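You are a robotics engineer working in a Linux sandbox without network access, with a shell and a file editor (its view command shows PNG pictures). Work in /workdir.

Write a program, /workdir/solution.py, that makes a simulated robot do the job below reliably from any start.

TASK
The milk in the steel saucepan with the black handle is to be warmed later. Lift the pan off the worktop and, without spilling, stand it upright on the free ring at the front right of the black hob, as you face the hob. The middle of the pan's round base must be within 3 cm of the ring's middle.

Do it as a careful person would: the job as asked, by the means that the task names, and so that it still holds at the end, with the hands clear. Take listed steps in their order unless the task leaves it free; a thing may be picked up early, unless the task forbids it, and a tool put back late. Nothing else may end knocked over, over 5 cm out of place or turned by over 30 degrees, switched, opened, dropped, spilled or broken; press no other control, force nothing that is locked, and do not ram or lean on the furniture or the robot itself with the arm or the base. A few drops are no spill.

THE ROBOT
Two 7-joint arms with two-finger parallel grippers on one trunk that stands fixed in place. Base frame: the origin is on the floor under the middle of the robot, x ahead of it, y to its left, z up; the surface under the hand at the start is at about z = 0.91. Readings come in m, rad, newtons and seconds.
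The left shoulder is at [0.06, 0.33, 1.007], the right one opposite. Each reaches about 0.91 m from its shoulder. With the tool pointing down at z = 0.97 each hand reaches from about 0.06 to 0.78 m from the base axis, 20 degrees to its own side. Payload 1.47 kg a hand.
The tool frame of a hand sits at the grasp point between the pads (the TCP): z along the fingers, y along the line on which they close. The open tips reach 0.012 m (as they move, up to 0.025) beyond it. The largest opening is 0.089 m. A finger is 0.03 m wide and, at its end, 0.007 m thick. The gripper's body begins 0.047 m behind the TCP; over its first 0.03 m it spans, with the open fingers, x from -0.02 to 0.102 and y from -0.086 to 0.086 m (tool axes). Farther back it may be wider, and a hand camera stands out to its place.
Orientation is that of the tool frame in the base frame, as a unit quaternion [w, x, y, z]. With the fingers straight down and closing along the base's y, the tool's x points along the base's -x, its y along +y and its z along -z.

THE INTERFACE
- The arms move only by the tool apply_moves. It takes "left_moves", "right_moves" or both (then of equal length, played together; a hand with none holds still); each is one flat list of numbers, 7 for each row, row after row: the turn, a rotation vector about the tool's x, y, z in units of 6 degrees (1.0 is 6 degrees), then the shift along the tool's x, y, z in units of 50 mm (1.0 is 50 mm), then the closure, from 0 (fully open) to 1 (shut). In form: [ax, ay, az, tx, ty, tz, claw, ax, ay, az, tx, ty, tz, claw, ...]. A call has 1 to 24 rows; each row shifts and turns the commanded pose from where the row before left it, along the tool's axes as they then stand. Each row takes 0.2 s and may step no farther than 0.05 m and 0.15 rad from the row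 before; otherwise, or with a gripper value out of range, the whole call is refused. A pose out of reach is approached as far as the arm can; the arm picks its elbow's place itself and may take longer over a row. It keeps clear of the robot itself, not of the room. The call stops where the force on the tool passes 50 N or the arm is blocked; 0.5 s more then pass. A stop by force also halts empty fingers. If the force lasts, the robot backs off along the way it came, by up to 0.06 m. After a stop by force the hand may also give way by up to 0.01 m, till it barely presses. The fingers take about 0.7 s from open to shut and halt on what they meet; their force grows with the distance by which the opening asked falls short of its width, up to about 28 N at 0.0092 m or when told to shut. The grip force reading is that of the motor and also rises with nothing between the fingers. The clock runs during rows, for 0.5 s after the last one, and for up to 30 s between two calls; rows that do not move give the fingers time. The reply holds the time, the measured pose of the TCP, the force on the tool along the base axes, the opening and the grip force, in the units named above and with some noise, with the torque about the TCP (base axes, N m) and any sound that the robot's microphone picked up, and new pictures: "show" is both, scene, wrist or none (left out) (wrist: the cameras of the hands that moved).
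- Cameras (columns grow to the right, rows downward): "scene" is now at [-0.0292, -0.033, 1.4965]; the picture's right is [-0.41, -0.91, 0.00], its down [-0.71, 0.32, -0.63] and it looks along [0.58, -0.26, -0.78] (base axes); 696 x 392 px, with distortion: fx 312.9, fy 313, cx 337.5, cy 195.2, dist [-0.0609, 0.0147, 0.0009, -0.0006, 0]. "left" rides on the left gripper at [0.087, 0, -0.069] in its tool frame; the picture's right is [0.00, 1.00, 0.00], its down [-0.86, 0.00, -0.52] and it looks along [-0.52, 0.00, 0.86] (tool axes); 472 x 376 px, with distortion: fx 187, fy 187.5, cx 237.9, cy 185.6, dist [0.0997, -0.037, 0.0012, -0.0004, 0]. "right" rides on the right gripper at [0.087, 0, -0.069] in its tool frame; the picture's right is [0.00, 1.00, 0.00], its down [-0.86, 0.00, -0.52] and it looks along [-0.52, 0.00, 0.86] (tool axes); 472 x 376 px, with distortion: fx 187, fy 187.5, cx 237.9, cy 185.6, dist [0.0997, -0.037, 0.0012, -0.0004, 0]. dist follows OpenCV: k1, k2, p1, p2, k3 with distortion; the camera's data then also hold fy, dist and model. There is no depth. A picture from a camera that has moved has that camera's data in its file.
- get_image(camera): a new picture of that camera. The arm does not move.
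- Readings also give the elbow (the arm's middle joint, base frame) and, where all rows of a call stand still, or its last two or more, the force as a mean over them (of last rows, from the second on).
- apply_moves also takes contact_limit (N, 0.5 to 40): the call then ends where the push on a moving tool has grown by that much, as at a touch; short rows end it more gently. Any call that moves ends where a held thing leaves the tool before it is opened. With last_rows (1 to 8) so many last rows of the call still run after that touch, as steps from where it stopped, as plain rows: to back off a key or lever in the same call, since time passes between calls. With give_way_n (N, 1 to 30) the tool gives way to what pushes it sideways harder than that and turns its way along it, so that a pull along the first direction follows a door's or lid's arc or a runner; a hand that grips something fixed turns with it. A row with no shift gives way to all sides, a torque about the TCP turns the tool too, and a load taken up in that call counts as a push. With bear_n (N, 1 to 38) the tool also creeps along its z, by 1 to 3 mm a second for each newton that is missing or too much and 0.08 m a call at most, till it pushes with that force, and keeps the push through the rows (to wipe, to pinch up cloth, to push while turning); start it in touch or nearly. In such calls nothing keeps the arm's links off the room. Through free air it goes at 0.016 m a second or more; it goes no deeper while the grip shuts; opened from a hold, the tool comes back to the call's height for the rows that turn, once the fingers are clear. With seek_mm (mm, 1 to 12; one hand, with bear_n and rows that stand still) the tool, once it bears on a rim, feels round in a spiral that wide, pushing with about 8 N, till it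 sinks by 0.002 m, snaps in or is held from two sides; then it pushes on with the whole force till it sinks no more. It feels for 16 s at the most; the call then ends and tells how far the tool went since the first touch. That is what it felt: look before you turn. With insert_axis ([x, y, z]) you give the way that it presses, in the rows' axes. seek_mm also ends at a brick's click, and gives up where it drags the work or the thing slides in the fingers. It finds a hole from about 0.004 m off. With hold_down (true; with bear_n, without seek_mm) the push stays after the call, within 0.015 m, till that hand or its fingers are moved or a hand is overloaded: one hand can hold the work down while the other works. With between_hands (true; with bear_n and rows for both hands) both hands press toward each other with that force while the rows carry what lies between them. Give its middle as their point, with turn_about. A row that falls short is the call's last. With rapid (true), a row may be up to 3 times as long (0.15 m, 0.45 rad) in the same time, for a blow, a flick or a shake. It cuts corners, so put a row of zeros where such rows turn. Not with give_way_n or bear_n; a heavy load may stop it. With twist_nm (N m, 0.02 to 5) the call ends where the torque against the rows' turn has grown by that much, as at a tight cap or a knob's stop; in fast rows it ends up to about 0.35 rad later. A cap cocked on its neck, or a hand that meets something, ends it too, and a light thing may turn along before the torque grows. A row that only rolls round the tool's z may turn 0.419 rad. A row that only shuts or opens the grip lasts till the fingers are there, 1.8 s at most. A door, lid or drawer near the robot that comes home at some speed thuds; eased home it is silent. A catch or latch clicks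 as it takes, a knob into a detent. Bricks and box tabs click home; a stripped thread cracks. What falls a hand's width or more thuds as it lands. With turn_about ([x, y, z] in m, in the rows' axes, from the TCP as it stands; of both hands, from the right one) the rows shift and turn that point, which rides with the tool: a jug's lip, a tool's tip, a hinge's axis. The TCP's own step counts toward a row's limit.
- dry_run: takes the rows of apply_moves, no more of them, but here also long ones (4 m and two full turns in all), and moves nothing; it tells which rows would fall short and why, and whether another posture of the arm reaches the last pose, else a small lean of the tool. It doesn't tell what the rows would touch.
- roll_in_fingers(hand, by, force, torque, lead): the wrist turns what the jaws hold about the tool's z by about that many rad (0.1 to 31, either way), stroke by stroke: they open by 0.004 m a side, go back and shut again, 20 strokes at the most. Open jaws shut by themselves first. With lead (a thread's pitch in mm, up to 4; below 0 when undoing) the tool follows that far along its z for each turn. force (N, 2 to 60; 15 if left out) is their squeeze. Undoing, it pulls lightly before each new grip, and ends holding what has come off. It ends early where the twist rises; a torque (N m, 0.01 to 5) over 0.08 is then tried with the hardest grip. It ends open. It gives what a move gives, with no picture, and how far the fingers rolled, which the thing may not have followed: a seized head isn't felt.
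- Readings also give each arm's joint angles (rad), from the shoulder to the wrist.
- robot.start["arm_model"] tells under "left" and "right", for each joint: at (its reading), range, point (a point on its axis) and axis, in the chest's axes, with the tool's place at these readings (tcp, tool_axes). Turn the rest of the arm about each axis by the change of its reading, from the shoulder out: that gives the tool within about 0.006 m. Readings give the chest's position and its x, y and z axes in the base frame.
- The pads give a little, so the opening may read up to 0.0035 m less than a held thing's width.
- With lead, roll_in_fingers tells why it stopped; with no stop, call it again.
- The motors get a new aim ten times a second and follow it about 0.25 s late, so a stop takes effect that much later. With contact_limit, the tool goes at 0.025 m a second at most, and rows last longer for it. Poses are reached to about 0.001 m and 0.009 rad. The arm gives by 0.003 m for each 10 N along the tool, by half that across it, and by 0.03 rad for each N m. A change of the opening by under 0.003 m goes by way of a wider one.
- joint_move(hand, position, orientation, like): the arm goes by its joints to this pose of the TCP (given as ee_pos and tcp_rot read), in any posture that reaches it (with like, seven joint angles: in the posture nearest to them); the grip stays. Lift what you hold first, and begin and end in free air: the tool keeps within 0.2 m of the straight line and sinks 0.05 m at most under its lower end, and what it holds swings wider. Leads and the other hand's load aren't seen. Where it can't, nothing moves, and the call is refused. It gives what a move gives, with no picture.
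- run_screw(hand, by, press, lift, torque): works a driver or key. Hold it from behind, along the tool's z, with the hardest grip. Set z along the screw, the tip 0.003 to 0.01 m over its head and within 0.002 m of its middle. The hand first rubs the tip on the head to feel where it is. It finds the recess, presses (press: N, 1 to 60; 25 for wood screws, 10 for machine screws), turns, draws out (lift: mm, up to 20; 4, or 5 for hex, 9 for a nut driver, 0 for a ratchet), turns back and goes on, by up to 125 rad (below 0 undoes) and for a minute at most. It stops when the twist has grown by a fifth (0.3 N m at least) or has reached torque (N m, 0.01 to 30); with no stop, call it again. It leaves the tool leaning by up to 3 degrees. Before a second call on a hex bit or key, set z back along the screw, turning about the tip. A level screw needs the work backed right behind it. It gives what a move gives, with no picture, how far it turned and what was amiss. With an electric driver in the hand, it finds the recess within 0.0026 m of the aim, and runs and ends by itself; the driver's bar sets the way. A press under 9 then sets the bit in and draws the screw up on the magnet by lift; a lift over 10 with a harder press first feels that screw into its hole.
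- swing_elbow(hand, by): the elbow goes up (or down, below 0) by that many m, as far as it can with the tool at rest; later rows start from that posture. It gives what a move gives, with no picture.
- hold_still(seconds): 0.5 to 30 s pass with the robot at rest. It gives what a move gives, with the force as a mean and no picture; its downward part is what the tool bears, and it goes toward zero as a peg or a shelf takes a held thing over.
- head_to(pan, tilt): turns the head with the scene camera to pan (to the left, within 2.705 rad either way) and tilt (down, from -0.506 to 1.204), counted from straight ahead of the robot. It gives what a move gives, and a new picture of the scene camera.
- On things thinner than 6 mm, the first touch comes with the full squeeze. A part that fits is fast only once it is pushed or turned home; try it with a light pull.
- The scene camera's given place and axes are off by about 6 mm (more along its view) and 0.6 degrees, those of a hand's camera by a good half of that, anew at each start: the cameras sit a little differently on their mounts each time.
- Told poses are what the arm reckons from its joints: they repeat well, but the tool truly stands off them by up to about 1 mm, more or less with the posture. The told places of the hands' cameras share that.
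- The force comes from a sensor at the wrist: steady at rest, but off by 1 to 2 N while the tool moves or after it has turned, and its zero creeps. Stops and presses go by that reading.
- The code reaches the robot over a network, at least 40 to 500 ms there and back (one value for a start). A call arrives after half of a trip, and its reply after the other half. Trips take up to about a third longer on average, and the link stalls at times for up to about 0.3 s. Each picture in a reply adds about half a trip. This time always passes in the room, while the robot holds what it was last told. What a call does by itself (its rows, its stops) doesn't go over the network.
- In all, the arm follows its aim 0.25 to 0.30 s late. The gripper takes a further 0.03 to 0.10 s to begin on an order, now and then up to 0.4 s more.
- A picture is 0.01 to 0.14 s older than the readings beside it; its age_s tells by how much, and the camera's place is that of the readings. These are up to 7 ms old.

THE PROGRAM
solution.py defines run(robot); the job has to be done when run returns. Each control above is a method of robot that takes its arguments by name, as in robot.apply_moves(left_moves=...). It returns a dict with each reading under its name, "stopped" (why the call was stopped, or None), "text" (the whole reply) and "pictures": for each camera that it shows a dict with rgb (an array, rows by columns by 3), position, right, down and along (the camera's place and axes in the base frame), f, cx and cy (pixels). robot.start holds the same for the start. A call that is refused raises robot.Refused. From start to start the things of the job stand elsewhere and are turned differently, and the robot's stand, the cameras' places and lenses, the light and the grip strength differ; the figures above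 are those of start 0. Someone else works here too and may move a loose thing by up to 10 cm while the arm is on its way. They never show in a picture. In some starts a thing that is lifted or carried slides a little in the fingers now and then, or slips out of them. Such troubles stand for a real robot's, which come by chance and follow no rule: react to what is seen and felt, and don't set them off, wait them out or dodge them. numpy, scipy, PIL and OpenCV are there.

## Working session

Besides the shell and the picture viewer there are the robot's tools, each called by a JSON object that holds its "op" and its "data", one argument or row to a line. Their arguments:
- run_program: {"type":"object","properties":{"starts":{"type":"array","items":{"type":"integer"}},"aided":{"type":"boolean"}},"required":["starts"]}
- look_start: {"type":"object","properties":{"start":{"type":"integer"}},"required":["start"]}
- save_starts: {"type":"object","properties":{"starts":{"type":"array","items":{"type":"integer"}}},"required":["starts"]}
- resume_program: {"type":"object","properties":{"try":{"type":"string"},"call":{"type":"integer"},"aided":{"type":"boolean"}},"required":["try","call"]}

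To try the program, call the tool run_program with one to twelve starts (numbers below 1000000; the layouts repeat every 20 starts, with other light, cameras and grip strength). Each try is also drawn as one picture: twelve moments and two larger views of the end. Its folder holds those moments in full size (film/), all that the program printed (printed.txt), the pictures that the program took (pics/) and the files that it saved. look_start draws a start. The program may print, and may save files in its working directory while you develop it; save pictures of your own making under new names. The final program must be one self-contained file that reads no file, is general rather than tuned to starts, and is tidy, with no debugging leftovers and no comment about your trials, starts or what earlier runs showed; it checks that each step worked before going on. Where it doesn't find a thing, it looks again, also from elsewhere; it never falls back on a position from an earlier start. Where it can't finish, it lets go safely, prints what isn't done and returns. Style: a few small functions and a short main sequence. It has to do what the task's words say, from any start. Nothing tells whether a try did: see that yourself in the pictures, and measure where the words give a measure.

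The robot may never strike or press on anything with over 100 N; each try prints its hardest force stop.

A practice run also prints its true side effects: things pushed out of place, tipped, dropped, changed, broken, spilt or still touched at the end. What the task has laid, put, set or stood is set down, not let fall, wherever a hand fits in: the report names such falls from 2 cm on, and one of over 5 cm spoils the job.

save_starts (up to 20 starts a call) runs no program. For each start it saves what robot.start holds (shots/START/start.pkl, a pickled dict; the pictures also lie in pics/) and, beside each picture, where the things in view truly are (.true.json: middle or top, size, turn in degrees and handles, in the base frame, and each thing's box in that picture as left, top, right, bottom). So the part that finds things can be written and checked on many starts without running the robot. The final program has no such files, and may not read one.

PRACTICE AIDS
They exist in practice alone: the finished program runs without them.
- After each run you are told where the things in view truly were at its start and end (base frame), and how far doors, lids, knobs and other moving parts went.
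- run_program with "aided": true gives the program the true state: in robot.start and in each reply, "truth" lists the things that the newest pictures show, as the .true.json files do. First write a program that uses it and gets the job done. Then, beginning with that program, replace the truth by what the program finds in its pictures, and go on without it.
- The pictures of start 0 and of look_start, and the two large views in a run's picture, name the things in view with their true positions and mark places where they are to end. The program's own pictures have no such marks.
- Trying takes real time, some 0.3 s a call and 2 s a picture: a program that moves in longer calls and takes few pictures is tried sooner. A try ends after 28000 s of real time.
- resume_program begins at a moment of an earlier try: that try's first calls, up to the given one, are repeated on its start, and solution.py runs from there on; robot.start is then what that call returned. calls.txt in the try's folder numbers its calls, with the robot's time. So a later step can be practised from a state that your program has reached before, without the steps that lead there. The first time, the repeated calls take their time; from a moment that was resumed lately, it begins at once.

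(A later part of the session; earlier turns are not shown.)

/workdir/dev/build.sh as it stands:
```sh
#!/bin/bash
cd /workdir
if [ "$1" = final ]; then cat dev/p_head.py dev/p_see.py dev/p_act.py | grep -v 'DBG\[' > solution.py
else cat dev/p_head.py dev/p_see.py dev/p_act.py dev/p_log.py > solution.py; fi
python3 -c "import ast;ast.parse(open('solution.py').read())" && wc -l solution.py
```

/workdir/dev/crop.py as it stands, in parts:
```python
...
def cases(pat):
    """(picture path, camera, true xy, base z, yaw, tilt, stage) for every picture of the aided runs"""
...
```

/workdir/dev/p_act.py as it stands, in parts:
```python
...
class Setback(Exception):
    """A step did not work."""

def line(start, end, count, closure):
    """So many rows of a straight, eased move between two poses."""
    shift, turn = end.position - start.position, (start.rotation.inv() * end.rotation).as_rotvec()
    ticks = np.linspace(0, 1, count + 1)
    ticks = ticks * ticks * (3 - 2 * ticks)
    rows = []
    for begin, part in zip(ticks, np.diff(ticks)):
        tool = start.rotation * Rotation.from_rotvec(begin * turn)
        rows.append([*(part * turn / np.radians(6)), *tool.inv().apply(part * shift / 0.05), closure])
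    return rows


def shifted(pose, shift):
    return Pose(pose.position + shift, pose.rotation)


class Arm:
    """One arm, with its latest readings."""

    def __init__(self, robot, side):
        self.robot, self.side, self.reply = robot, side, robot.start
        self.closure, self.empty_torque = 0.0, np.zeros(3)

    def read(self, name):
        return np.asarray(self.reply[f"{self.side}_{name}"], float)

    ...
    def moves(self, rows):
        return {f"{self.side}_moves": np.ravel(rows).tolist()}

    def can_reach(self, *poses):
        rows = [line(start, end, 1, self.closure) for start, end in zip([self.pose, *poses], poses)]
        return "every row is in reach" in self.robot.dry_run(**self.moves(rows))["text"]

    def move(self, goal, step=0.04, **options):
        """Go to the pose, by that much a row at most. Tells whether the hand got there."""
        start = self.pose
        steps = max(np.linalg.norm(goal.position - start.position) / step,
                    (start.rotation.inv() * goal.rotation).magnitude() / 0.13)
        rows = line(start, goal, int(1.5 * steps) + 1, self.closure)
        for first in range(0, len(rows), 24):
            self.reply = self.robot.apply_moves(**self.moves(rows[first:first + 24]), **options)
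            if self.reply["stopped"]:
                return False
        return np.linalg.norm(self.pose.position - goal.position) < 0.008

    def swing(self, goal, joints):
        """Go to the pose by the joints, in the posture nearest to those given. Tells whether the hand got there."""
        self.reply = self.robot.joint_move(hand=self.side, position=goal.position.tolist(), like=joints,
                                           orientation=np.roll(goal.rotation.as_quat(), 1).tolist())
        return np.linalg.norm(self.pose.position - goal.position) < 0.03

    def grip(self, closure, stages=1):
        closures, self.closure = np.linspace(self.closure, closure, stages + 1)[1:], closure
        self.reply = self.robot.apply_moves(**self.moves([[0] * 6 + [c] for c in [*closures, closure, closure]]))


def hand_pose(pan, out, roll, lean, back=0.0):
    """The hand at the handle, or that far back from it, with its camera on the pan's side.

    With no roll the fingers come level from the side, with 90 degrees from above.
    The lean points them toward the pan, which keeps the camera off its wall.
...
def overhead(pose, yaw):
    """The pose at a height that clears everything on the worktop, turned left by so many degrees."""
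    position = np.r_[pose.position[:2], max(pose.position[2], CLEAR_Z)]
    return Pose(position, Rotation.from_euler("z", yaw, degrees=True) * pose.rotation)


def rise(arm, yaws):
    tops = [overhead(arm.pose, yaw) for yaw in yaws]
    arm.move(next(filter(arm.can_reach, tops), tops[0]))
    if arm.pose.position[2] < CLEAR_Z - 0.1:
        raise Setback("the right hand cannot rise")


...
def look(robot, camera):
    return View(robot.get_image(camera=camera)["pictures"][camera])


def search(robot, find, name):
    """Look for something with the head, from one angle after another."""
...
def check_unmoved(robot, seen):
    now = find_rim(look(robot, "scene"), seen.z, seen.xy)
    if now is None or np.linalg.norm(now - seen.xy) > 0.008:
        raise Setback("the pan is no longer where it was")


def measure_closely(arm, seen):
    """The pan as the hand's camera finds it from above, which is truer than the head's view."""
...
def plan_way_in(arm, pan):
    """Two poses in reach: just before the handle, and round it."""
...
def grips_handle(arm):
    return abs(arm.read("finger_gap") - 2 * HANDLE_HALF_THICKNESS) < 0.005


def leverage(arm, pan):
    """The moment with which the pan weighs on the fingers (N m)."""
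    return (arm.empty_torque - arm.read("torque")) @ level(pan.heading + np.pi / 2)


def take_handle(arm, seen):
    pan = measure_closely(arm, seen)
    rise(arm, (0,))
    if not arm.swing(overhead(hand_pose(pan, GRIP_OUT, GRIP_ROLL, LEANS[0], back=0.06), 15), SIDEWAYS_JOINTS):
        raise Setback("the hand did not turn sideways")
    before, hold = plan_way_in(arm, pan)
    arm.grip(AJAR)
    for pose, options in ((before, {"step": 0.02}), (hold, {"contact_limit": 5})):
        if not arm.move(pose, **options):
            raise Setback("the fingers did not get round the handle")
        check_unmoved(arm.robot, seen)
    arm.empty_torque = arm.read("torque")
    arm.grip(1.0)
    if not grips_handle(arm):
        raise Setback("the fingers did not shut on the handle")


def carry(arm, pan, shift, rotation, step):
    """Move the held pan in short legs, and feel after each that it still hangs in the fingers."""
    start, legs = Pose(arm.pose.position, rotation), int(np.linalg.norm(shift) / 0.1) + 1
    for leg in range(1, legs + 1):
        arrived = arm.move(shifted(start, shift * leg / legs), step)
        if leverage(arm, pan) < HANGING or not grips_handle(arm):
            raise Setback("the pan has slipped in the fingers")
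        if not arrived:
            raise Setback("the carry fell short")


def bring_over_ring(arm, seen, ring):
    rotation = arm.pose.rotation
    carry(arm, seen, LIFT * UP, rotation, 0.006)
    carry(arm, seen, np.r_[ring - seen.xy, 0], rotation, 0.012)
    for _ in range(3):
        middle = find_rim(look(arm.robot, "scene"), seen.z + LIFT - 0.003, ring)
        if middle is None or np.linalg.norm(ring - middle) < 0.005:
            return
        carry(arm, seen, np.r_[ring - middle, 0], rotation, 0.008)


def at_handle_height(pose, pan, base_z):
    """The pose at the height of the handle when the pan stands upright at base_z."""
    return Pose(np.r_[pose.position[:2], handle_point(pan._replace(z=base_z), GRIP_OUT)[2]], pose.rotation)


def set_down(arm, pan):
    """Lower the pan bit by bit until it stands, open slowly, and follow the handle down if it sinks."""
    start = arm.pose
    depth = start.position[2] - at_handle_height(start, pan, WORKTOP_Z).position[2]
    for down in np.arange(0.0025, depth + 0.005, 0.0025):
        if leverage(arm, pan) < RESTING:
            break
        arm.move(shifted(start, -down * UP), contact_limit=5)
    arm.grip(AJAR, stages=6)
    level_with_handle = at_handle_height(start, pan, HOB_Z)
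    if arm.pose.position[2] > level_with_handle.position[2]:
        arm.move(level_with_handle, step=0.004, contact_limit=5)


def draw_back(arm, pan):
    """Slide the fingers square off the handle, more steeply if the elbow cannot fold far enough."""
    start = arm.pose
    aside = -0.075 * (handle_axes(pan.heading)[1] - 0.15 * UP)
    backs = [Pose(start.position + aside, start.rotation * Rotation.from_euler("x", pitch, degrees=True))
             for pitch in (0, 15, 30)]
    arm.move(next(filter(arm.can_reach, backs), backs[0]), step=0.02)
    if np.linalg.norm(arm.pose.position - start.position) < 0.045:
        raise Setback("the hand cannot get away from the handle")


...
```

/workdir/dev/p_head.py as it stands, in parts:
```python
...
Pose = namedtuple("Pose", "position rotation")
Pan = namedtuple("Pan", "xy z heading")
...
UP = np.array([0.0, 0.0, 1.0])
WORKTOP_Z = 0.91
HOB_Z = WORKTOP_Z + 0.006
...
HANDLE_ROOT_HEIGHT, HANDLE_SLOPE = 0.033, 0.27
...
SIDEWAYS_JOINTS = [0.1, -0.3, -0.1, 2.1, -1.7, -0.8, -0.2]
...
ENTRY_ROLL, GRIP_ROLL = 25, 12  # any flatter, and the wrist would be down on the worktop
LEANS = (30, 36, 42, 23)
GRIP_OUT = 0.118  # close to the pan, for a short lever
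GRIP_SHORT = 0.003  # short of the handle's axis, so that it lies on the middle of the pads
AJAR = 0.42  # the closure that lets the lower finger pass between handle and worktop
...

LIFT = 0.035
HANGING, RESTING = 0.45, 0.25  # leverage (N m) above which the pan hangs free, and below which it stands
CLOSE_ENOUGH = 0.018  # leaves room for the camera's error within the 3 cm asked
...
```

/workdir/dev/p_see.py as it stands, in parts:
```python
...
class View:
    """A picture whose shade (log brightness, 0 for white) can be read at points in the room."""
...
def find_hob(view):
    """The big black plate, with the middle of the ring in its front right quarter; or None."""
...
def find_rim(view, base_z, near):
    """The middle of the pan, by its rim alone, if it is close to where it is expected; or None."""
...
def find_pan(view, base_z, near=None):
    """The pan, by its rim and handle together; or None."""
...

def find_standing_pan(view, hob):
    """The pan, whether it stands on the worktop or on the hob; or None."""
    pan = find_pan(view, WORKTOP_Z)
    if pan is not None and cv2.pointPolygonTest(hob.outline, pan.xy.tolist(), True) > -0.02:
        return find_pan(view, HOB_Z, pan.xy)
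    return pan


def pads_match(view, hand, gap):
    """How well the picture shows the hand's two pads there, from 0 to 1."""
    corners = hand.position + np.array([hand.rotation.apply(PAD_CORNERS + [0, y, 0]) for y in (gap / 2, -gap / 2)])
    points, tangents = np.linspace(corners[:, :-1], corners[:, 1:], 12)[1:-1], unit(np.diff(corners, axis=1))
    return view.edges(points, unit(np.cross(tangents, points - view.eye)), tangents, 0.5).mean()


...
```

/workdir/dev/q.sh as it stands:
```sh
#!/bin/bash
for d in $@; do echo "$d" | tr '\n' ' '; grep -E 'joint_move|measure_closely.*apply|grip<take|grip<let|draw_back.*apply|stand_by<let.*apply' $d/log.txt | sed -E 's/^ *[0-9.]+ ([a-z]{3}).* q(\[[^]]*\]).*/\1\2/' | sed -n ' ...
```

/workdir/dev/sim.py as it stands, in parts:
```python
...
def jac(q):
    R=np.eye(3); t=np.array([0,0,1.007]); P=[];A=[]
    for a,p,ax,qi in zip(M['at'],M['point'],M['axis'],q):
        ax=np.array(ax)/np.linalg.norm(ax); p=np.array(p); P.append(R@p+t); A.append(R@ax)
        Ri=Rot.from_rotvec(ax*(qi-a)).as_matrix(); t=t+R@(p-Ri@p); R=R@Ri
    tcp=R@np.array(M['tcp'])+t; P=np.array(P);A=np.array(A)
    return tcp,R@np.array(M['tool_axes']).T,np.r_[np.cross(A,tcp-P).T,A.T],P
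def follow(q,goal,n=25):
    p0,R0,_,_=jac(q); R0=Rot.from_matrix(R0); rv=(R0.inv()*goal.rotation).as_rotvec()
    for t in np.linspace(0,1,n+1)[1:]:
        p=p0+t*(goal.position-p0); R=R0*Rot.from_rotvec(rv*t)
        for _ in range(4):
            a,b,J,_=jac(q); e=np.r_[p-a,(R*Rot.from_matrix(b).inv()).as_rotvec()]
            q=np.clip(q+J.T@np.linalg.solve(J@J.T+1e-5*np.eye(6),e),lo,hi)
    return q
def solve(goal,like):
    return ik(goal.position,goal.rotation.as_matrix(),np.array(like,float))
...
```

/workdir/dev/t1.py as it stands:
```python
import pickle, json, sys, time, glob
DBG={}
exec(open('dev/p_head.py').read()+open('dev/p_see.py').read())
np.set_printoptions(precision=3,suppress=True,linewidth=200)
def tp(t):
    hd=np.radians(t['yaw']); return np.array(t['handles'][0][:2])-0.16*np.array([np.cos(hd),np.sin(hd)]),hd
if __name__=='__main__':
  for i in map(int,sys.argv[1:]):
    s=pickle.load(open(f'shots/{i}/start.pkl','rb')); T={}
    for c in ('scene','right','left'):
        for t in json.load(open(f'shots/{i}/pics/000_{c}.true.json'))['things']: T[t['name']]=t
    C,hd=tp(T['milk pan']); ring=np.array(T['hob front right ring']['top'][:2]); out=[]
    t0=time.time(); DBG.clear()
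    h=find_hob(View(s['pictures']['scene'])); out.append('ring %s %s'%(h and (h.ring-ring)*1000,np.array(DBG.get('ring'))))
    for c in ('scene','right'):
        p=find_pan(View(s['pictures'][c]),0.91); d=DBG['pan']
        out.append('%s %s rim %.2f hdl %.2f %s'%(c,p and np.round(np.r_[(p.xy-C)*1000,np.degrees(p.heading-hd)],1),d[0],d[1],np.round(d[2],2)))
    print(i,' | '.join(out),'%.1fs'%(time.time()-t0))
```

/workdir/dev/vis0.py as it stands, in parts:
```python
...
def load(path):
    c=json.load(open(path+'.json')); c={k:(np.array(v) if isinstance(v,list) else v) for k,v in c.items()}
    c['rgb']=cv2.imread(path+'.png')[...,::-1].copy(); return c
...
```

```bash
cd /workdir; f(){ cut -c1-190 | grep -v dry_run | sed -E "s/\{'centre.*//"; }; tail -9 runs/016_start19/log.txt | f; echo; sed -n '9,48p' runs/016_start29/log.txt | f; echo; grep -A22 'grip<take.*/2[0-9]\.' runs/016_start20/log.txt | f; dev/q.sh runs/016_start{19,14,17,27,24,16}
```

```text
 72.8 grip<set_down apply_moves [8] p[0.62,0.005,0.982] F[-0.1,0.0,-0.1] T[0.01,-0.01,-0.01] gap 0.0511/0.0 q[0.7,0.4,-0.1,2.2,0.1,-0.8,-1.7]
      TRUE milk pan [0.625, 0.125, 0.992, -91.0, 0.0] 
 73.9 set_down<let_go apply_moves [1,5] p[0.62,0.004,0.979] F[0.2,-0.1,0.0] T[0.01,0.01,0.04] gap 0.0511/0.0 q[0.7,0.4,-0.1,2.2,0.1,-0.8,-1.7]
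 76.4 draw_back<let_go apply_moves [6] p[0.545,0.003,0.989] F[0.0,-0.1,0.2] T[0.0,0.02,0.01] gap 0.0511/0.1 q[0.8,0.3,-0.1,2.5,0.3,-0.8,-1.8]
 79.9 rise<stand_by apply_moves [10] p[0.544,0.005,1.24] F[0.2,-0.1,0.1] T[0.0,0.01,0.02] gap 0.0511/0.0 q[1.9,-0.6,-1.2,2.1,-1.1,0.2,-1.2]
REFUSED joint_move it found no way there; nothing moved
 81.6 _run_code<_run_module_as_main end [] p[0.544,0.004,1.24] F[0.0,0.0,0.1] T[-0.01,0.02,0.0] gap 0.0511/0.0 q[1.9,-0.6,-1.2,2.1,-1.1,0.2,-1.2]

      dbg {'ring': [0.83, 0.321], 'find_hob1': [0.588, 0.134]}
 15.1 search<run head_to [0.0,0.8]
      dbg {'pan': [0.456, 0.617, 0.536, 0.271], 'find_pan1': [0.56, -0.092, -88.664]}
 18.5 measure_closely<take_handle apply_moves [9] p[0.507,-0.151,1.105] F[-1.3,-2.5,-0.3] T[0.4,-0.2,0.02] gap 0.0888/0.0 q[0.2,-0.3,0.1,2.1,0.2,1.0,-1.5]
 -1.0 check_unmoved<measure_closely get_image ['scene']
      dbg {'rim': 0.467, 'find_rim1': [0.566, -0.09]}
 20.3 measure_closely<take_handle hold_still [0.5] p[0.507,-0.151,1.105] F[-1.5,-2.6,-0.8] T[0.43,-0.22,0.01] gap 0.0888/0.1 q[0.2,-0.3,0.1,2.1,0.2,1.0,-1.5]
 -1.0 measure_closely<take_handle get_image ['right']
      dbg {'pads': [0.614, -2.895, -0.069, -0.314], 'pan': [0.453, 0.671, 0.562], 'find_pan2': [0.559, -0.089, -89.704]}
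 24.2 rise<take_handle apply_moves [6] p[0.507,-0.152,1.24] F[-1.3,-2.1,-0.3] T[0.33,-0.18,0.01] gap 0.0888/0.1 q[0.2,-0.2,0.0,1.6,0.2,1.4,-1.5]
 28.0 swing<take_handle joint_move ['right'] p[0.506,-0.232,1.24] F[-0.4,-0.9,-1.5] T[0.17,-0.19,0.03] gap 0.0888/0.2 q[-0.1,-0.2,-0.3,2.0,-1.9,-1.0,-0.2]
 30.0 grip<take_handle apply_moves [3] p[0.506,-0.232,1.24] F[0.1,-0.9,-1.6] T[0.19,-0.18,0.08] gap 0.052/0.0 q[-0.1,-0.2,-0.3,2.0,-1.9,-1.0,-0.2]
 34.4 take_handle<run apply_moves [18] p[0.509,-0.229,1.003] F[-0.8,-1.6,-1.8] T[0.23,-0.28,0.13] gap 0.052/0.1 q[-0.0,-0.2,-0.2,2.7,-1.0,-0.6,-1.0]
 -1.0 check_unmoved<take_handle get_image ['scene']
      dbg {'rim': 0.475, 'find_rim1': [0.566, -0.09]}
 38.0 take_handle<run apply_moves [3,5] p[0.557,-0.208,0.975] F[1.0,0.3,-0.9] T[0.03,-0.07,0.01] gap 0.052/0.0 q[0.0,0.2,-0.1,2.7,-0.6,-1.0,-1.5]
 -1.0 check_unmoved<take_handle get_image ['scene']
      dbg {'rim': 0.473, 'find_rim1': [0.567, -0.088]}
 40.9 draw_back<let_go apply_moves [6] p[0.482,-0.209,0.986] F[0.2,0.4,-0.5] T[0.01,-0.07,-0.03] gap 0.052/0.1 q[0.0,-0.0,-0.1,2.9,-0.6,-1.0,-1.6]
 43.8 rise<stand_by apply_moves [10] p[0.482,-0.208,1.24] F[0.3,0.7,-0.2] T[-0.04,-0.03,-0.05] gap 0.052/0.0 q[-0.0,-0.2,-0.2,2.0,-1.9,-1.0,-0.2]
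 48.2 swing<stand_by joint_move ['right'] p[0.42,-0.269,1.28] F[-1.0,-1.2,0.9] T[0.22,-0.12,-0.01] gap 0.052/0.1 q[0.1,-0.1,0.1,1.2,0.0,2.0,-1.4]
 50.0 grip<let_go apply_moves [3] p[0.42,-0.27,1.28] F[-0.8,-1.3,1.6] T[0.27,-0.09,-0.02] gap 0.0888/0.0 q[0.1,-0.1,0.1,1.2,0.0,2.0,-1.4]
 51.2 search<run head_to [0.0,0.8]
      dbg {'pan': [0.461, 0.618, 0.54, 0.258], 'find_pan1': [0.563, -0.093, -89.139]}
 54.5 measure_closely<take_handle apply_moves [9] p[0.509,-0.151,1.105] F[-0.8,-0.8,0.8] T[0.11,-0.05,0.0] gap 0.0888/0.1 q[0.3,-0.3,0.0,2.1,0.2,1.0,-1.5]
 -1.0 check_unmoved<measure_closely get_image ['scene']
      dbg {'rim': 0.466, 'find_rim1': [0.566, -0.09]}
 56.2 measure_closely<take_handle hold_still [0.5] p[0.509,-0.152,1.106] F[-0.7,-1.2,0.8] T[0.16,-0.03,0.0] gap 0.0888/0.0 q[0.3,-0.3,0.0,2.1,0.2,1.0,-1.5]
 -1.0 measure_closely<take_handle get_image ['right']
      dbg {'pads': [0.624, -2.839, -0.226, -0.635], 'pan': [0.451, 0.663, 0.557], 'find_pan2': [0.559, -0.089, -89.761]}
 60.0 rise<take_handle apply_moves [6] p[0.509,-0.151,1.239] F[-0.5,-0.8,1.0] T[0.11,-0.01,0.01] gap 0.0888/0.0 q[0.3,-0.2,0.0,1.6,0.2,1.4,-1.4]
 64.0 swing<take_handle joint_move ['right'] p[0.505,-0.234,1.24] F[0.9,1.2,0.4] T[-0.12,0.07,-0.03] gap 0.0888/0.0 q[-0.0,-0.2,-0.3,2.0,-1.9,-1.0,-0.2]
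 66.0 grip<take_handle apply_moves [3] p[0.506,-0.233,1.24] F[1.0,1.2,0.5] T[-0.11,0.08,-0.02] gap 0.052/0.0 q[-0.0,-0.2,-0.3,2.0,-1.9,-1.0,-0.2]
 70.4 take_handle<run apply_moves [18] p[0.508,-0.23,1.004] F[0.1,0.3,-0.2] T[-0.03,-0.03,-0.04] gap 0.052/0.1 q[0.0,-0.2,-0.2,2.7,-1.1,-0.6,-1.0]

 43.0 grip<take_handle apply_moves [3] p[0.537,-0.296,0.975] F[-0.5,0.2,-0.4] T[0.06,-0.13,-0.07] gap 0.0196/28.2 q[0.0,0.2,-0.4,2.7,-0.9,-1.1,-1.4]
 45.5 carry<bring_over_ring apply_moves [9] p[0.537,-0.297,1.006] F[-0.4,0.5,-2.4] T[-0.83,0.04,-0.08] gap 0.0211/24.3 q[-0.0,0.1,-0.4,2.6,-1.0,-1.0,-1.3]
      TRUE milk pan [0.553, -0.168, 1.017, -95.0, 5.0] 
 49.3 carry<bring_over_ring apply_moves [11] p[0.55,-0.21,1.012] F[-0.5,0.3,-6.8] T[-0.67,0.01,-0.08] gap 0.0196/28.2 q[0.2,0.0,-0.2,2.7,-0.6,-0.9,-1.5]
      TRUE milk pan [0.568, -0.081, 1.021, -96.0, 2.0] 
 53.3 carry<bring_over_ring apply_moves [12] p[0.562,-0.122,1.008] F[-0.3,0.0,-6.7] T[-0.66,0.02,-0.04] gap 0.0196/27.9 q[0.3,0.1,-0.1,2.6,-0.3,-0.9,-1.6]
      TRUE milk pan [0.577, 0.006, 1.016, -95.0, 1.0] 
 56.3 carry<bring_over_ring apply_moves [11] p[0.575,-0.036,1.006] F[-0.5,0.0,-6.8] T[-0.66,0.01,-0.05] gap 0.0196/27.9 q[0.5,0.2,0.0,2.5,0.1,-0.8,-1.8]
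      TRUE milk pan [0.593, 0.093, 1.015, -96.0, 2.0] 
 -1.0 bring_over_ring<run get_image ['scene']
      dbg {'rim': 0.777, 'find_rim1': [0.59, 0.095]}
 59.4 carry<bring_over_ring apply_moves [4] p[0.57,-0.052,1.006] F[0.0,0.2,-6.5] T[-0.69,0.07,-0.06] gap 0.0196/27.3 q[0.5,0.2,0.0,2.5,0.1,-0.8,-1.7]
      TRUE milk pan [0.588, 0.078, 1.015, -96.0, 2.0] 
 -1.0 bring_over_ring<run get_image ['scene']
      dbg {'rim': 0.774, 'find_rim1': [0.586, 0.08]}
 61.1 set_down<let_go apply_moves [1,5] p[0.571,-0.05,1.003] F[-0.2,-0.5,-6.6] T[-0.65,0.04,0.05] gap 0.0196/28.4 q[0.5,0.2,0.0,2.5,0.1,-0.8,-1.7]
      TRUE milk pan [0.589, 0.078, 1.012, -96.0, 2.0] 
 62.1 set_down<let_go apply_moves [1,5] p[0.57,-0.052,1.002] F[-0.3,0.3,-6.3] T[-0.71,0.08,-0.06] gap 0.0196/28.0 q[0.5,0.2,0.0,2.5,0.1,-0.8,-1.7]
 63.2 set_down<let_go apply_moves [1,5] p[0.57,-0.052,0.999] F[0.0,0.0,-6.0] T[-0.72,0.13,0.0] gap 0.0196/28.3 q[0.5,0.2,0.0,2.5,0.1,-0.8,-1.7]
      TRUE milk pan [0.588, 0.077, 1.008, -96.0, 2.0] 
 64.2 set_down<let_go apply_moves [1,5] p[0.571,-0.051,0.996] F[0.0,-0.1,-6.2] T[-0.7,0.12,0.01] gap 0.0196/27.8 q[0.5,0.2,0.0,2.5,0.1,-0.9,-1.7]
      TRUE milk pan [0.589, 0.078, 1.005, -96.0, 2.0] 
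 65.2 set_down<let_go apply_moves [1,5] p[0.57,-0.051,0.994] F[0.2,0.3,-6.3] T[-0.72,0.1,-0.01] gap 0.0196/27.7 q[0.5,0.2,0.0,2.5,0.1,-0.9,-1.7]
runs/016_start19 swi[0.2,-0.1,-0.0,1.2,-0.0,2.0,-1.4] mea[0.3,-0.2,-0.1,2.0,0.2,1.0,-1.6] gri[0.1,-0.0,-0.4,1.8,-1.8,-1.1,-0.2] gri[0.2,0.3,-0.3,2.5,-0.7,-1.0,-1.4] dra[0.8,0.3,-0.1,2.5,0.3,-0.8,-1.8] REFUSED joint_move it found no way there; nothing moved 
runs/016_start14 swi[0.2,-0.1,0.0,1.2,-0.0,2.0,-1.4] mea[0.2,-0.2,0.0,2.0,0.2,1.0,-1.6] gri[-0.0,-0.1,-0.4,1.9,-1.8,-1.1,-0.2] gri[0.1,0.2,-0.2,2.6,-0.7,-1.0,-1.4] dra[0.7,0.3,0.0,2.5,0.4,-0.8,-1.9] swi[0.2,-0.1,-0.1,1.2,-0.0,2.0,-1.4] 
runs/016_start17 swi[0.2,-0.1,-0.1,1.2,-0.0,2.0,-1.4] mea[0.3,-0.2,-0.0,1.9,0.2,1.0,-1.5] gri[-0.0,-0.1,-0.3,1.9,-1.8,-1.0,-0.2] gri[0.1,0.3,-0.1,2.6,-0.6,-1.0,-1.5] dra[0.7,0.3,0.0,2.4,0.3,-0.9,-1.9] swi[0.3,-0.1,-0.1,1.2,-0.0,2.0,-1.4] 
runs/016_start27 swi[0.2,-0.1,-0.1,1.2,-0.0,2.0,-1.4] mea[0.3,-0.1,0.1,1.9,0.2,1.0,-1.4] gri[0.0,-0.1,-0.2,1.9,-1.8,-0.9,-0.1] gri[0.1,0.3,0.1,2.6,-0.4,-1.0,-1.6] dra[0.7,0.4,0.1,2.3,0.5,-0.8,-2.0] swi[0.2,-0.1,-0.0,1.2,-0.0,2.0,-1.4] 
runs/016_start24 swi[0.1,-0.1,0.1,1.2,0.0,2.0,-1.4] mea[0.3,-0.1,0.0,1.9,0.2,1.0,-1.5] gri[-0.1,-0.0,-0.2,1.8,-1.8,-1.0,-0.2] gri[-0.1,0.3,0.0,2.5,-0.6,-0.9,-1.5] dra[0.6,0.3,0.2,2.4,0.4,-0.9,-1.9] swi[0.3,-0.1,-0.1,1.2,-0.0,2.0,-1.4] 
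runs/016_start16 swi[0.2,-0.1,-0.0,1.2,-0.0,2.0,-1.4] mea[0.3,-0.5,0.0,2.3,0.2,1.0,-1.5] gri[-0.1,-0.4,-0.3,2.1,-2.0,-1.1,-0.2] gri[0.0,0.0,-0.2,2.9,-0.7,-1.1,-1.6] dra[0.7,0.1,0.4,2.7,0.7,-1.0,-2.0] swi[0.3,-0.1,-0.1,1.2,-0.0,2.0,-1.4] 
```

```bash
cd /workdir/dev; cat > sim4.py <<'E'
from sim import *
def err(q,g):
    a,b,_,_=jac(q); return np.linalg.norm(a-g.position)+0.1*(g.rotation*Rot.from_matrix(b).inv()).magnitude()
for ring in ([0.627,0.129],[0.627,0.179],[0.527,0.079],[0.527,0.179],[0.627,0.079]):
    pan=Pan(np.array(ring)-[0.03,0.24],0.91,-np.pi/2); hold=hand_pose(pan,GRIP_OUT,12,30)
    top=overhead(hand_pose(pan,GRIP_OUT,12,30,0.06),15)
    q,e=solve(top,SIDEWAYS_JOINTS)
    end=shifted(hold,[0.03,0.24,0.006]); back=shifted(end,[-0.075,0,0.011])
    for g in (hand_pose(pan,GRIP_OUT,25,30,0.06),hold,end,back): q=follow(q,g,15)
    print(ring,np.round(q,1))
    for yaw in (0,20): print('   up',yaw,np.round(follow(q,overhead(back,yaw)),1))
    for dz in (0.04,0.08):
      for y in (-0.2,-0.27):
        g=Pose(np.array([0.47,y,1.24]),top.rotation); q2=follow(follow(q,shifted(back,dz*UP),8),g); print('   diag',dz,y,np.round(q2,1),round(err(q2,g),3))
E
python3 sim4.py; cd ..; cat > dev/t7.py <<'E'
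import sys; sys.path.insert(0,'dev')
from t1 import *
from crop import cases,load
import re,ast
from multiprocessing import Pool
def one(d):
    C=[c for c in cases(d) if c[1]=='scene']; ring=np.array(ast.literal_eval(re.search(r'TRUE hob front right ring (\[.*?\])',open(d+'/log.txt').read())[1]))[:2]
    hob=find_hob(View(load(C[0][0]))); f,cam,xy,z,yaw,tilt,st=C[-1]
    if not st.startswith('search') or len(C)<5: return None
    v=View(load(f)); p=find_pan(v,HOB_Z,xy); r=find_rim(v,HOB_Z,xy)
    f0,_,xy0,*_=C[1]; v=View(load(f0)); p0=find_pan(v,WORKTOP_Z,xy0); r0=find_rim(v,WORKTOP_Z,xy0)
    e=hob.ring-ring
    return np.r_[p.xy-xy-e,r-xy-e,p0.xy-xy0-e,r0-xy0-e]*1e3
A=np.array([a for a in Pool(8).map(one,sorted(glob.glob('runs/01[2356]_*'))) if a is not None]); print(len(A),'end joint, end rim, start joint, start rim');print(A.mean(0));print(A.std(0));print(np.abs(A).max(0))
E
python3 dev/t7.py
```

```text
[0.627, 0.129] [ 0.7  0.3  0.   2.4  0.3 -0.9 -1.9]
   up 0 [ 1.  -0.  -0.1  1.7  2.1 -0.4 -3.1]
   up 20 [ 0.7  0.  -0.4  1.7 -2.  -0.5  0.2]
   diag 0.04 -0.2 [ 1.1 -1.1 -0.7  2.5 -0.6  0.3 -1.7] 0.0
   diag 0.04 -0.27 [ 1.2 -1.3 -0.8  2.5 -0.7  0.5 -1.8] 0.0
   diag 0.08 -0.2 [ 1.  -1.  -0.7  2.5 -0.3  0.3 -2. ] 0.0
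   diag 0.08 -0.27 [ 1.1 -1.2 -0.8  2.5 -0.4  0.5 -2. ] 0.0
[0.627, 0.179] [ 0.8  0.4  0.1  2.3  0.5 -0.8 -2. ]
   up 0 [ 0.5  0.1  0.5  1.5  2.  -0.6 -3.1]
   up 20 [ 0.6  0.1 -0.1  1.5 -2.2 -0.5  0.4]
   diag 0.04 -0.2 [ 1.1 -1.1 -0.7  2.5 -0.5  0.3 -1.8] 0.0
   diag 0.04 -0.27 [ 1.1 -1.3 -0.8  2.5 -0.6  0.5 -1.9] 0.0
   diag 0.08 -0.2 [ 1.  -1.  -0.6  2.5 -0.2  0.3 -2.1] 0.0
   diag 0.08 -0.27 [ 1.  -1.2 -0.8  2.5 -0.3  0.4 -2.1] 0.0
[0.527, 0.079] [ 0.7  0.   0.2  2.8  0.5 -1.  -1.8]
   up 0 [-0.1 -0.8  0.7  2.4  1.1  0.2 -2.3]
   up 20 [ 1.1 -0.6 -0.4  2.5 -0.   0.  -1.9]
   diag 0.04 -0.2 [ 0.9 -1.  -0.6  2.5 -0.   0.3 -2.2] 0.0
   diag 0.04 -0.27 [ 0.9 -1.1 -0.7  2.5 -0.1  0.4 -2.2] 0.0
   diag 0.08 -0.2 [ 0.9 -0.9 -0.5  2.5  0.2  0.3 -2.3] 0.0
   diag 0.08 -0.27 [ 0.8 -1.  -0.6  2.5  0.1  0.4 -2.4] 0.0
[0.527, 0.179] [ 0.5  0.3  0.6  2.5  0.8 -1.  -2.1]
   up 0 [ 0.7 -0.1  0.4  1.8  1.9 -0.7 -3.1]
   up 20 [ 0.9 -0.4 -0.   2.3  0.3 -0.1 -2. ]
   diag 0.04 -0.2 [ 1.  -1.  -0.6  2.5 -0.1  0.3 -2.1] 0.0
   diag 0.04 -0.27 [ 1.  -1.1 -0.7  2.5 -0.2  0.4 -2.2] 0.0
   diag 0.08 -0.2 [ 0.9 -0.9 -0.5  2.5  0.2  0.3 -2.3] 0.0
   diag 0.08 -0.27 [ 0.8 -1.1 -0.6  2.5  0.1  0.4 -2.4] 0.0
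[0.627, 0.079] [ 0.6  0.2  0.   2.5  0.2 -0.9 -1.8]
   up 0 [ 0.  -0.3  0.6  2.2  0.7 -0.1 -2.2]
   up 20 [ 0.6 -0.  -0.4  1.8 -1.9 -0.6  0. ]
   diag 0.04 -0.2 [ 1.2 -1.2 -0.8  2.5 -0.8  0.4 -1.6] 0.0
   diag 0.04 -0.27 [ 1.3 -1.4 -0.8  2.4 -0.9  0.6 -1.7] 0.0
   diag 0.08 -0.2 [ 1.1 -1.1 -0.7  2.5 -0.6  0.3 -1.8] 0.0
   diag 0.08 -0.27 [ 1.1 -1.3 -0.8  2.5 -0.7  0.5 -1.8] 0.0
30 end joint, end rim, start joint, start rim
[-0.834  1.014 -1.715  1.407 -1.922 -1.191 -1.902 -0.219]
[2.149 1.017 1.919 0.956 2.595 3.336 1.805 3.117]
[ 5.369  3.317  5.523  3.313 10.206  8.058  4.167  7.477]
```

```bash
cd /workdir; python3 - <<'E'
h=open('dev/p_head.py').read()
h=h.replace('HANGING, RESTING = 0.45, 0.25','HANGING, RESTING = 0.4, 0.25')
open('dev/p_head.py','w').write(h)
s=open('dev/p_see.py').read()
i=s.index('def find_standing_pan'); j=s.index('def pads_match')
s=s[:i]+'''def find_standing_pan(view, hob):
    """The pan, whether it stands on the worktop or on the hob, with its middle taken from the rim; or None."""
    pan = find_pan(view, WORKTOP_Z)
    if pan is None:
        return None
    base_z = HOB_Z if cv2.pointPolygonTest(hob.outline, pan.xy.tolist(), True) > -0.02 else WORKTOP_Z
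    middle = find_rim(view, base_z, pan.xy)
    return None if middle is None else Pan(middle, base_z, pan.heading)


'''+s[j:]
open('dev/p_see.py','w').write(s)
a=open('dev/p_act.py').read()
i=a.index('    def swing'); j=a.index('    def grip(')
a=a[:i]+'''    def swing(self, goal, joints):
        """Go to the pose by the joints, to the posture nearest those given. Tells whether the hand got there.

        Where the robot finds no such way, the hand goes straight for a part of it first.
        """
        for part in (0.3, 0.5, 1.0):
            try:
                self.reply = self.robot.joint_move(hand=self.side, position=goal.position.tolist(), like=joints,
                                                   orientation=np.roll(goal.rotation.as_quat(), 1).tolist())
                break
            except self.robot.Refused:
                self.move(between(self.pose, goal, part))
        return np.linalg.norm(self.pose.position - goal.position) < 0.03

'''+a[j:]
i=a.index('def line('); j=a.index('def shifted')
a=a[:i]+'''def between(start, end, part):
    turn = (start.rotation.inv() * end.rotation).as_rotvec()
    return Pose(start.position + part * (end.position - start.position),
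                start.rotation * Rotation.from_rotvec(part * turn))


def row(start, end, closure):
    """The row of apply_moves that leads from one pose to the other."""
    turn = (start.rotation.inv() * end.rotation).as_rotvec()
    shift = start.rotation.inv().apply(end.position - start.position)
    return [*(turn / np.radians(6)), *(shift / 0.05), closure]


'''+a[j:]
a=a.replace('''    def can_reach(self, *poses):
        rows = [line(start, end, 1, self.closure) for start, end in zip([self.pose, *poses], poses)]
        return "every row is in reach" in self.robot.dry_run(**self.moves(rows))["text"]
''','''    def rows_through(self, poses):
        return [row(start, end, self.closure) for start, end in zip([self.pose, *poses], poses)]

    def can_reach(self, *poses):
        return "every row is in reach" in self.robot.dry_run(**self.moves(self.rows_through(poses)))["text"]
''')
a=a.replace('''        """Go to the pose, by that much a row at most. Tells whether the hand got there."""''','''        """Ease straight to the pose, by that much a row at most. Tells whether the hand got there."""''')
a=a.replace('''        rows = line(start, goal, int(1.5 * steps) + 1, self.closure)
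''','''        ticks = np.linspace(0, 1, int(1.5 * steps) + 2)[1:]
        rows = self.rows_through([between(start, goal, t * t * (3 - 2 * t)) for t in ticks])
''')
i=a.index('def take_handle'); j=a.index('def carry(')
a=a[:i]+'''def turn_sideways(arm, pan):
    """High above the pan, take the posture from which the hand can come down beside the handle."""
    rise(arm, (0,))
    if not arm.swing(overhead(hand_pose(pan, GRIP_OUT, GRIP_ROLL, LEANS[0], back=0.06), 15), SIDEWAYS_JOINTS):
        raise Setback("the hand did not turn sideways")


def take_handle(arm, seen):
    pan = measure_closely(arm, seen)
    turn_sideways(arm, pan)
    for pose, closure in zip(plan_way_in(arm, pan), (AJAR, 1.0)):
        if not arm.move(pose, contact_limit=5):
            raise Setback("the fingers did not get round the handle")
        check_unmoved(arm.robot, seen)
        arm.empty_torque = arm.read("torque")
        arm.grip(closure)
    if not grips_handle(arm):
        raise Setback("the fingers did not shut on the handle")


'''+a[j:]
a=a.replace('''        middle = find_rim(look(arm.robot, "scene"), seen.z + LIFT - 0.003, ring)
''','''        middle = find_rim(look(arm.robot, "scene"), arm.pose.position[2] - GRIP_HEIGHT - SAG, ring)
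''')
i=a.index('def at_handle_height'); j=a.index('def draw_back')
a=a[:i]+'''def set_down(arm, pan):
    """Lower the pan bit by bit until it stands, open slowly, and follow the handle down if it sinks."""
    start = arm.pose
    for z in np.arange(start.position[2], WORKTOP_Z + GRIP_HEIGHT - 0.005, -0.0025)[1:]:
        if leverage(arm, pan) < RESTING:
            break
        arm.move(at_height(start, z), contact_limit=5)
    arm.grip(AJAR, stages=6)
    if arm.pose.position[2] > HOB_Z + GRIP_HEIGHT + 0.003:
        arm.move(at_height(start, HOB_Z + GRIP_HEIGHT), step=0.004, contact_limit=5)


'''+a[j:]
a=a.replace('''class Arm:''','''def at_height(pose, z):
    return Pose(np.r_[pose.position[:2], z], pose.rotation)


class Arm:''')
open('dev/p_act.py','w').write(a)
h=open('dev/p_head.py').read()
h=h.replace('''GRIP_SHORT =''','''GRIP_HEIGHT = HANDLE_ROOT_HEIGHT + HANDLE_SLOPE * GRIP_OUT
GRIP_SHORT =''').replace('LIFT = 0.035\n','LIFT, SAG = 0.035, 0.003\n')
open('dev/p_head.py','w').write(h)
E
dev/build.sh
python3 - <<'E'
import glob,ast,numpy as np,collections
S=collections.defaultdict(list)
for d in glob.glob('/workdir/runs/01[1-6]_*')+glob.glob('/workdir/runs/008_*'):
    try: L=open(d+'/log.txt').read().splitlines()
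    except: continue
    for a,b in zip(L,L[1:]):
        if b.startswith('      dbg'):
            D=ast.literal_eval(b[10:]); cam='wrist' if "'right'" in a else 'scene'
            if 'rim' in D: S['rim '+a.split()[1][:8]].append((D['rim'],d[14:]))
            if 'pan' in D: S[cam+' rim'].append((D['pan'][0],d[14:])); S[cam+' handle'].append((D['pan'][1],d[14:]))
            if 'ring' in D: S['ring'].append((D['ring'][0],d[14:])); S['area'].append((D['ring'][1],d[14:]))
            if 'pads' in D: S['pads'].append((D['pads'][0],d[14:]))
for k,v in S.items(): print(k,len(v),sorted(v)[:4])
E
```

```text
584 solution.py
ring 44 [(0.746, '012_start204'), (0.762, '012_start206'), (0.77, '016_start27'), (0.774, '011_start113')]
area 44 [(0.276, '016_start26'), (0.277, '013_start13'), (0.278, '016_start19'), (0.281, '008_start103')]
scene rim 94 [(0.399, '016_start20'), (0.414, '012_start213'), (0.421, '008_start111'), (0.422, '015_start12')]
scene handle 94 [(0.452, '016_start27'), (0.455, '016_start23'), (0.459, '008_start113'), (0.461, '016_start29')]
rim check_un 150 [(0.407, '016_start20'), (0.408, '016_start20'), (0.417, '016_start20'), (0.438, '015_start12')]
wrist rim 45 [(0.338, '015_start3'), (0.37, '015_start15'), (0.383, '015_start6'), (0.386, '016_start26')]
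wrist handle 45 [(0.527, '012_start206'), (0.574, '008_start108'), (0.578, '015_start8'), (0.591, '011_start21')]
rim bring_ov 82 [(0.508, '015_start14'), (0.52, '015_start14'), (0.582, '015_start14'), (0.603, '008_start113')]
pads 13 [(0.542, '016_start26'), (0.569, '016_start30'), (0.571, '016_start17'), (0.572, '016_start27')]
```

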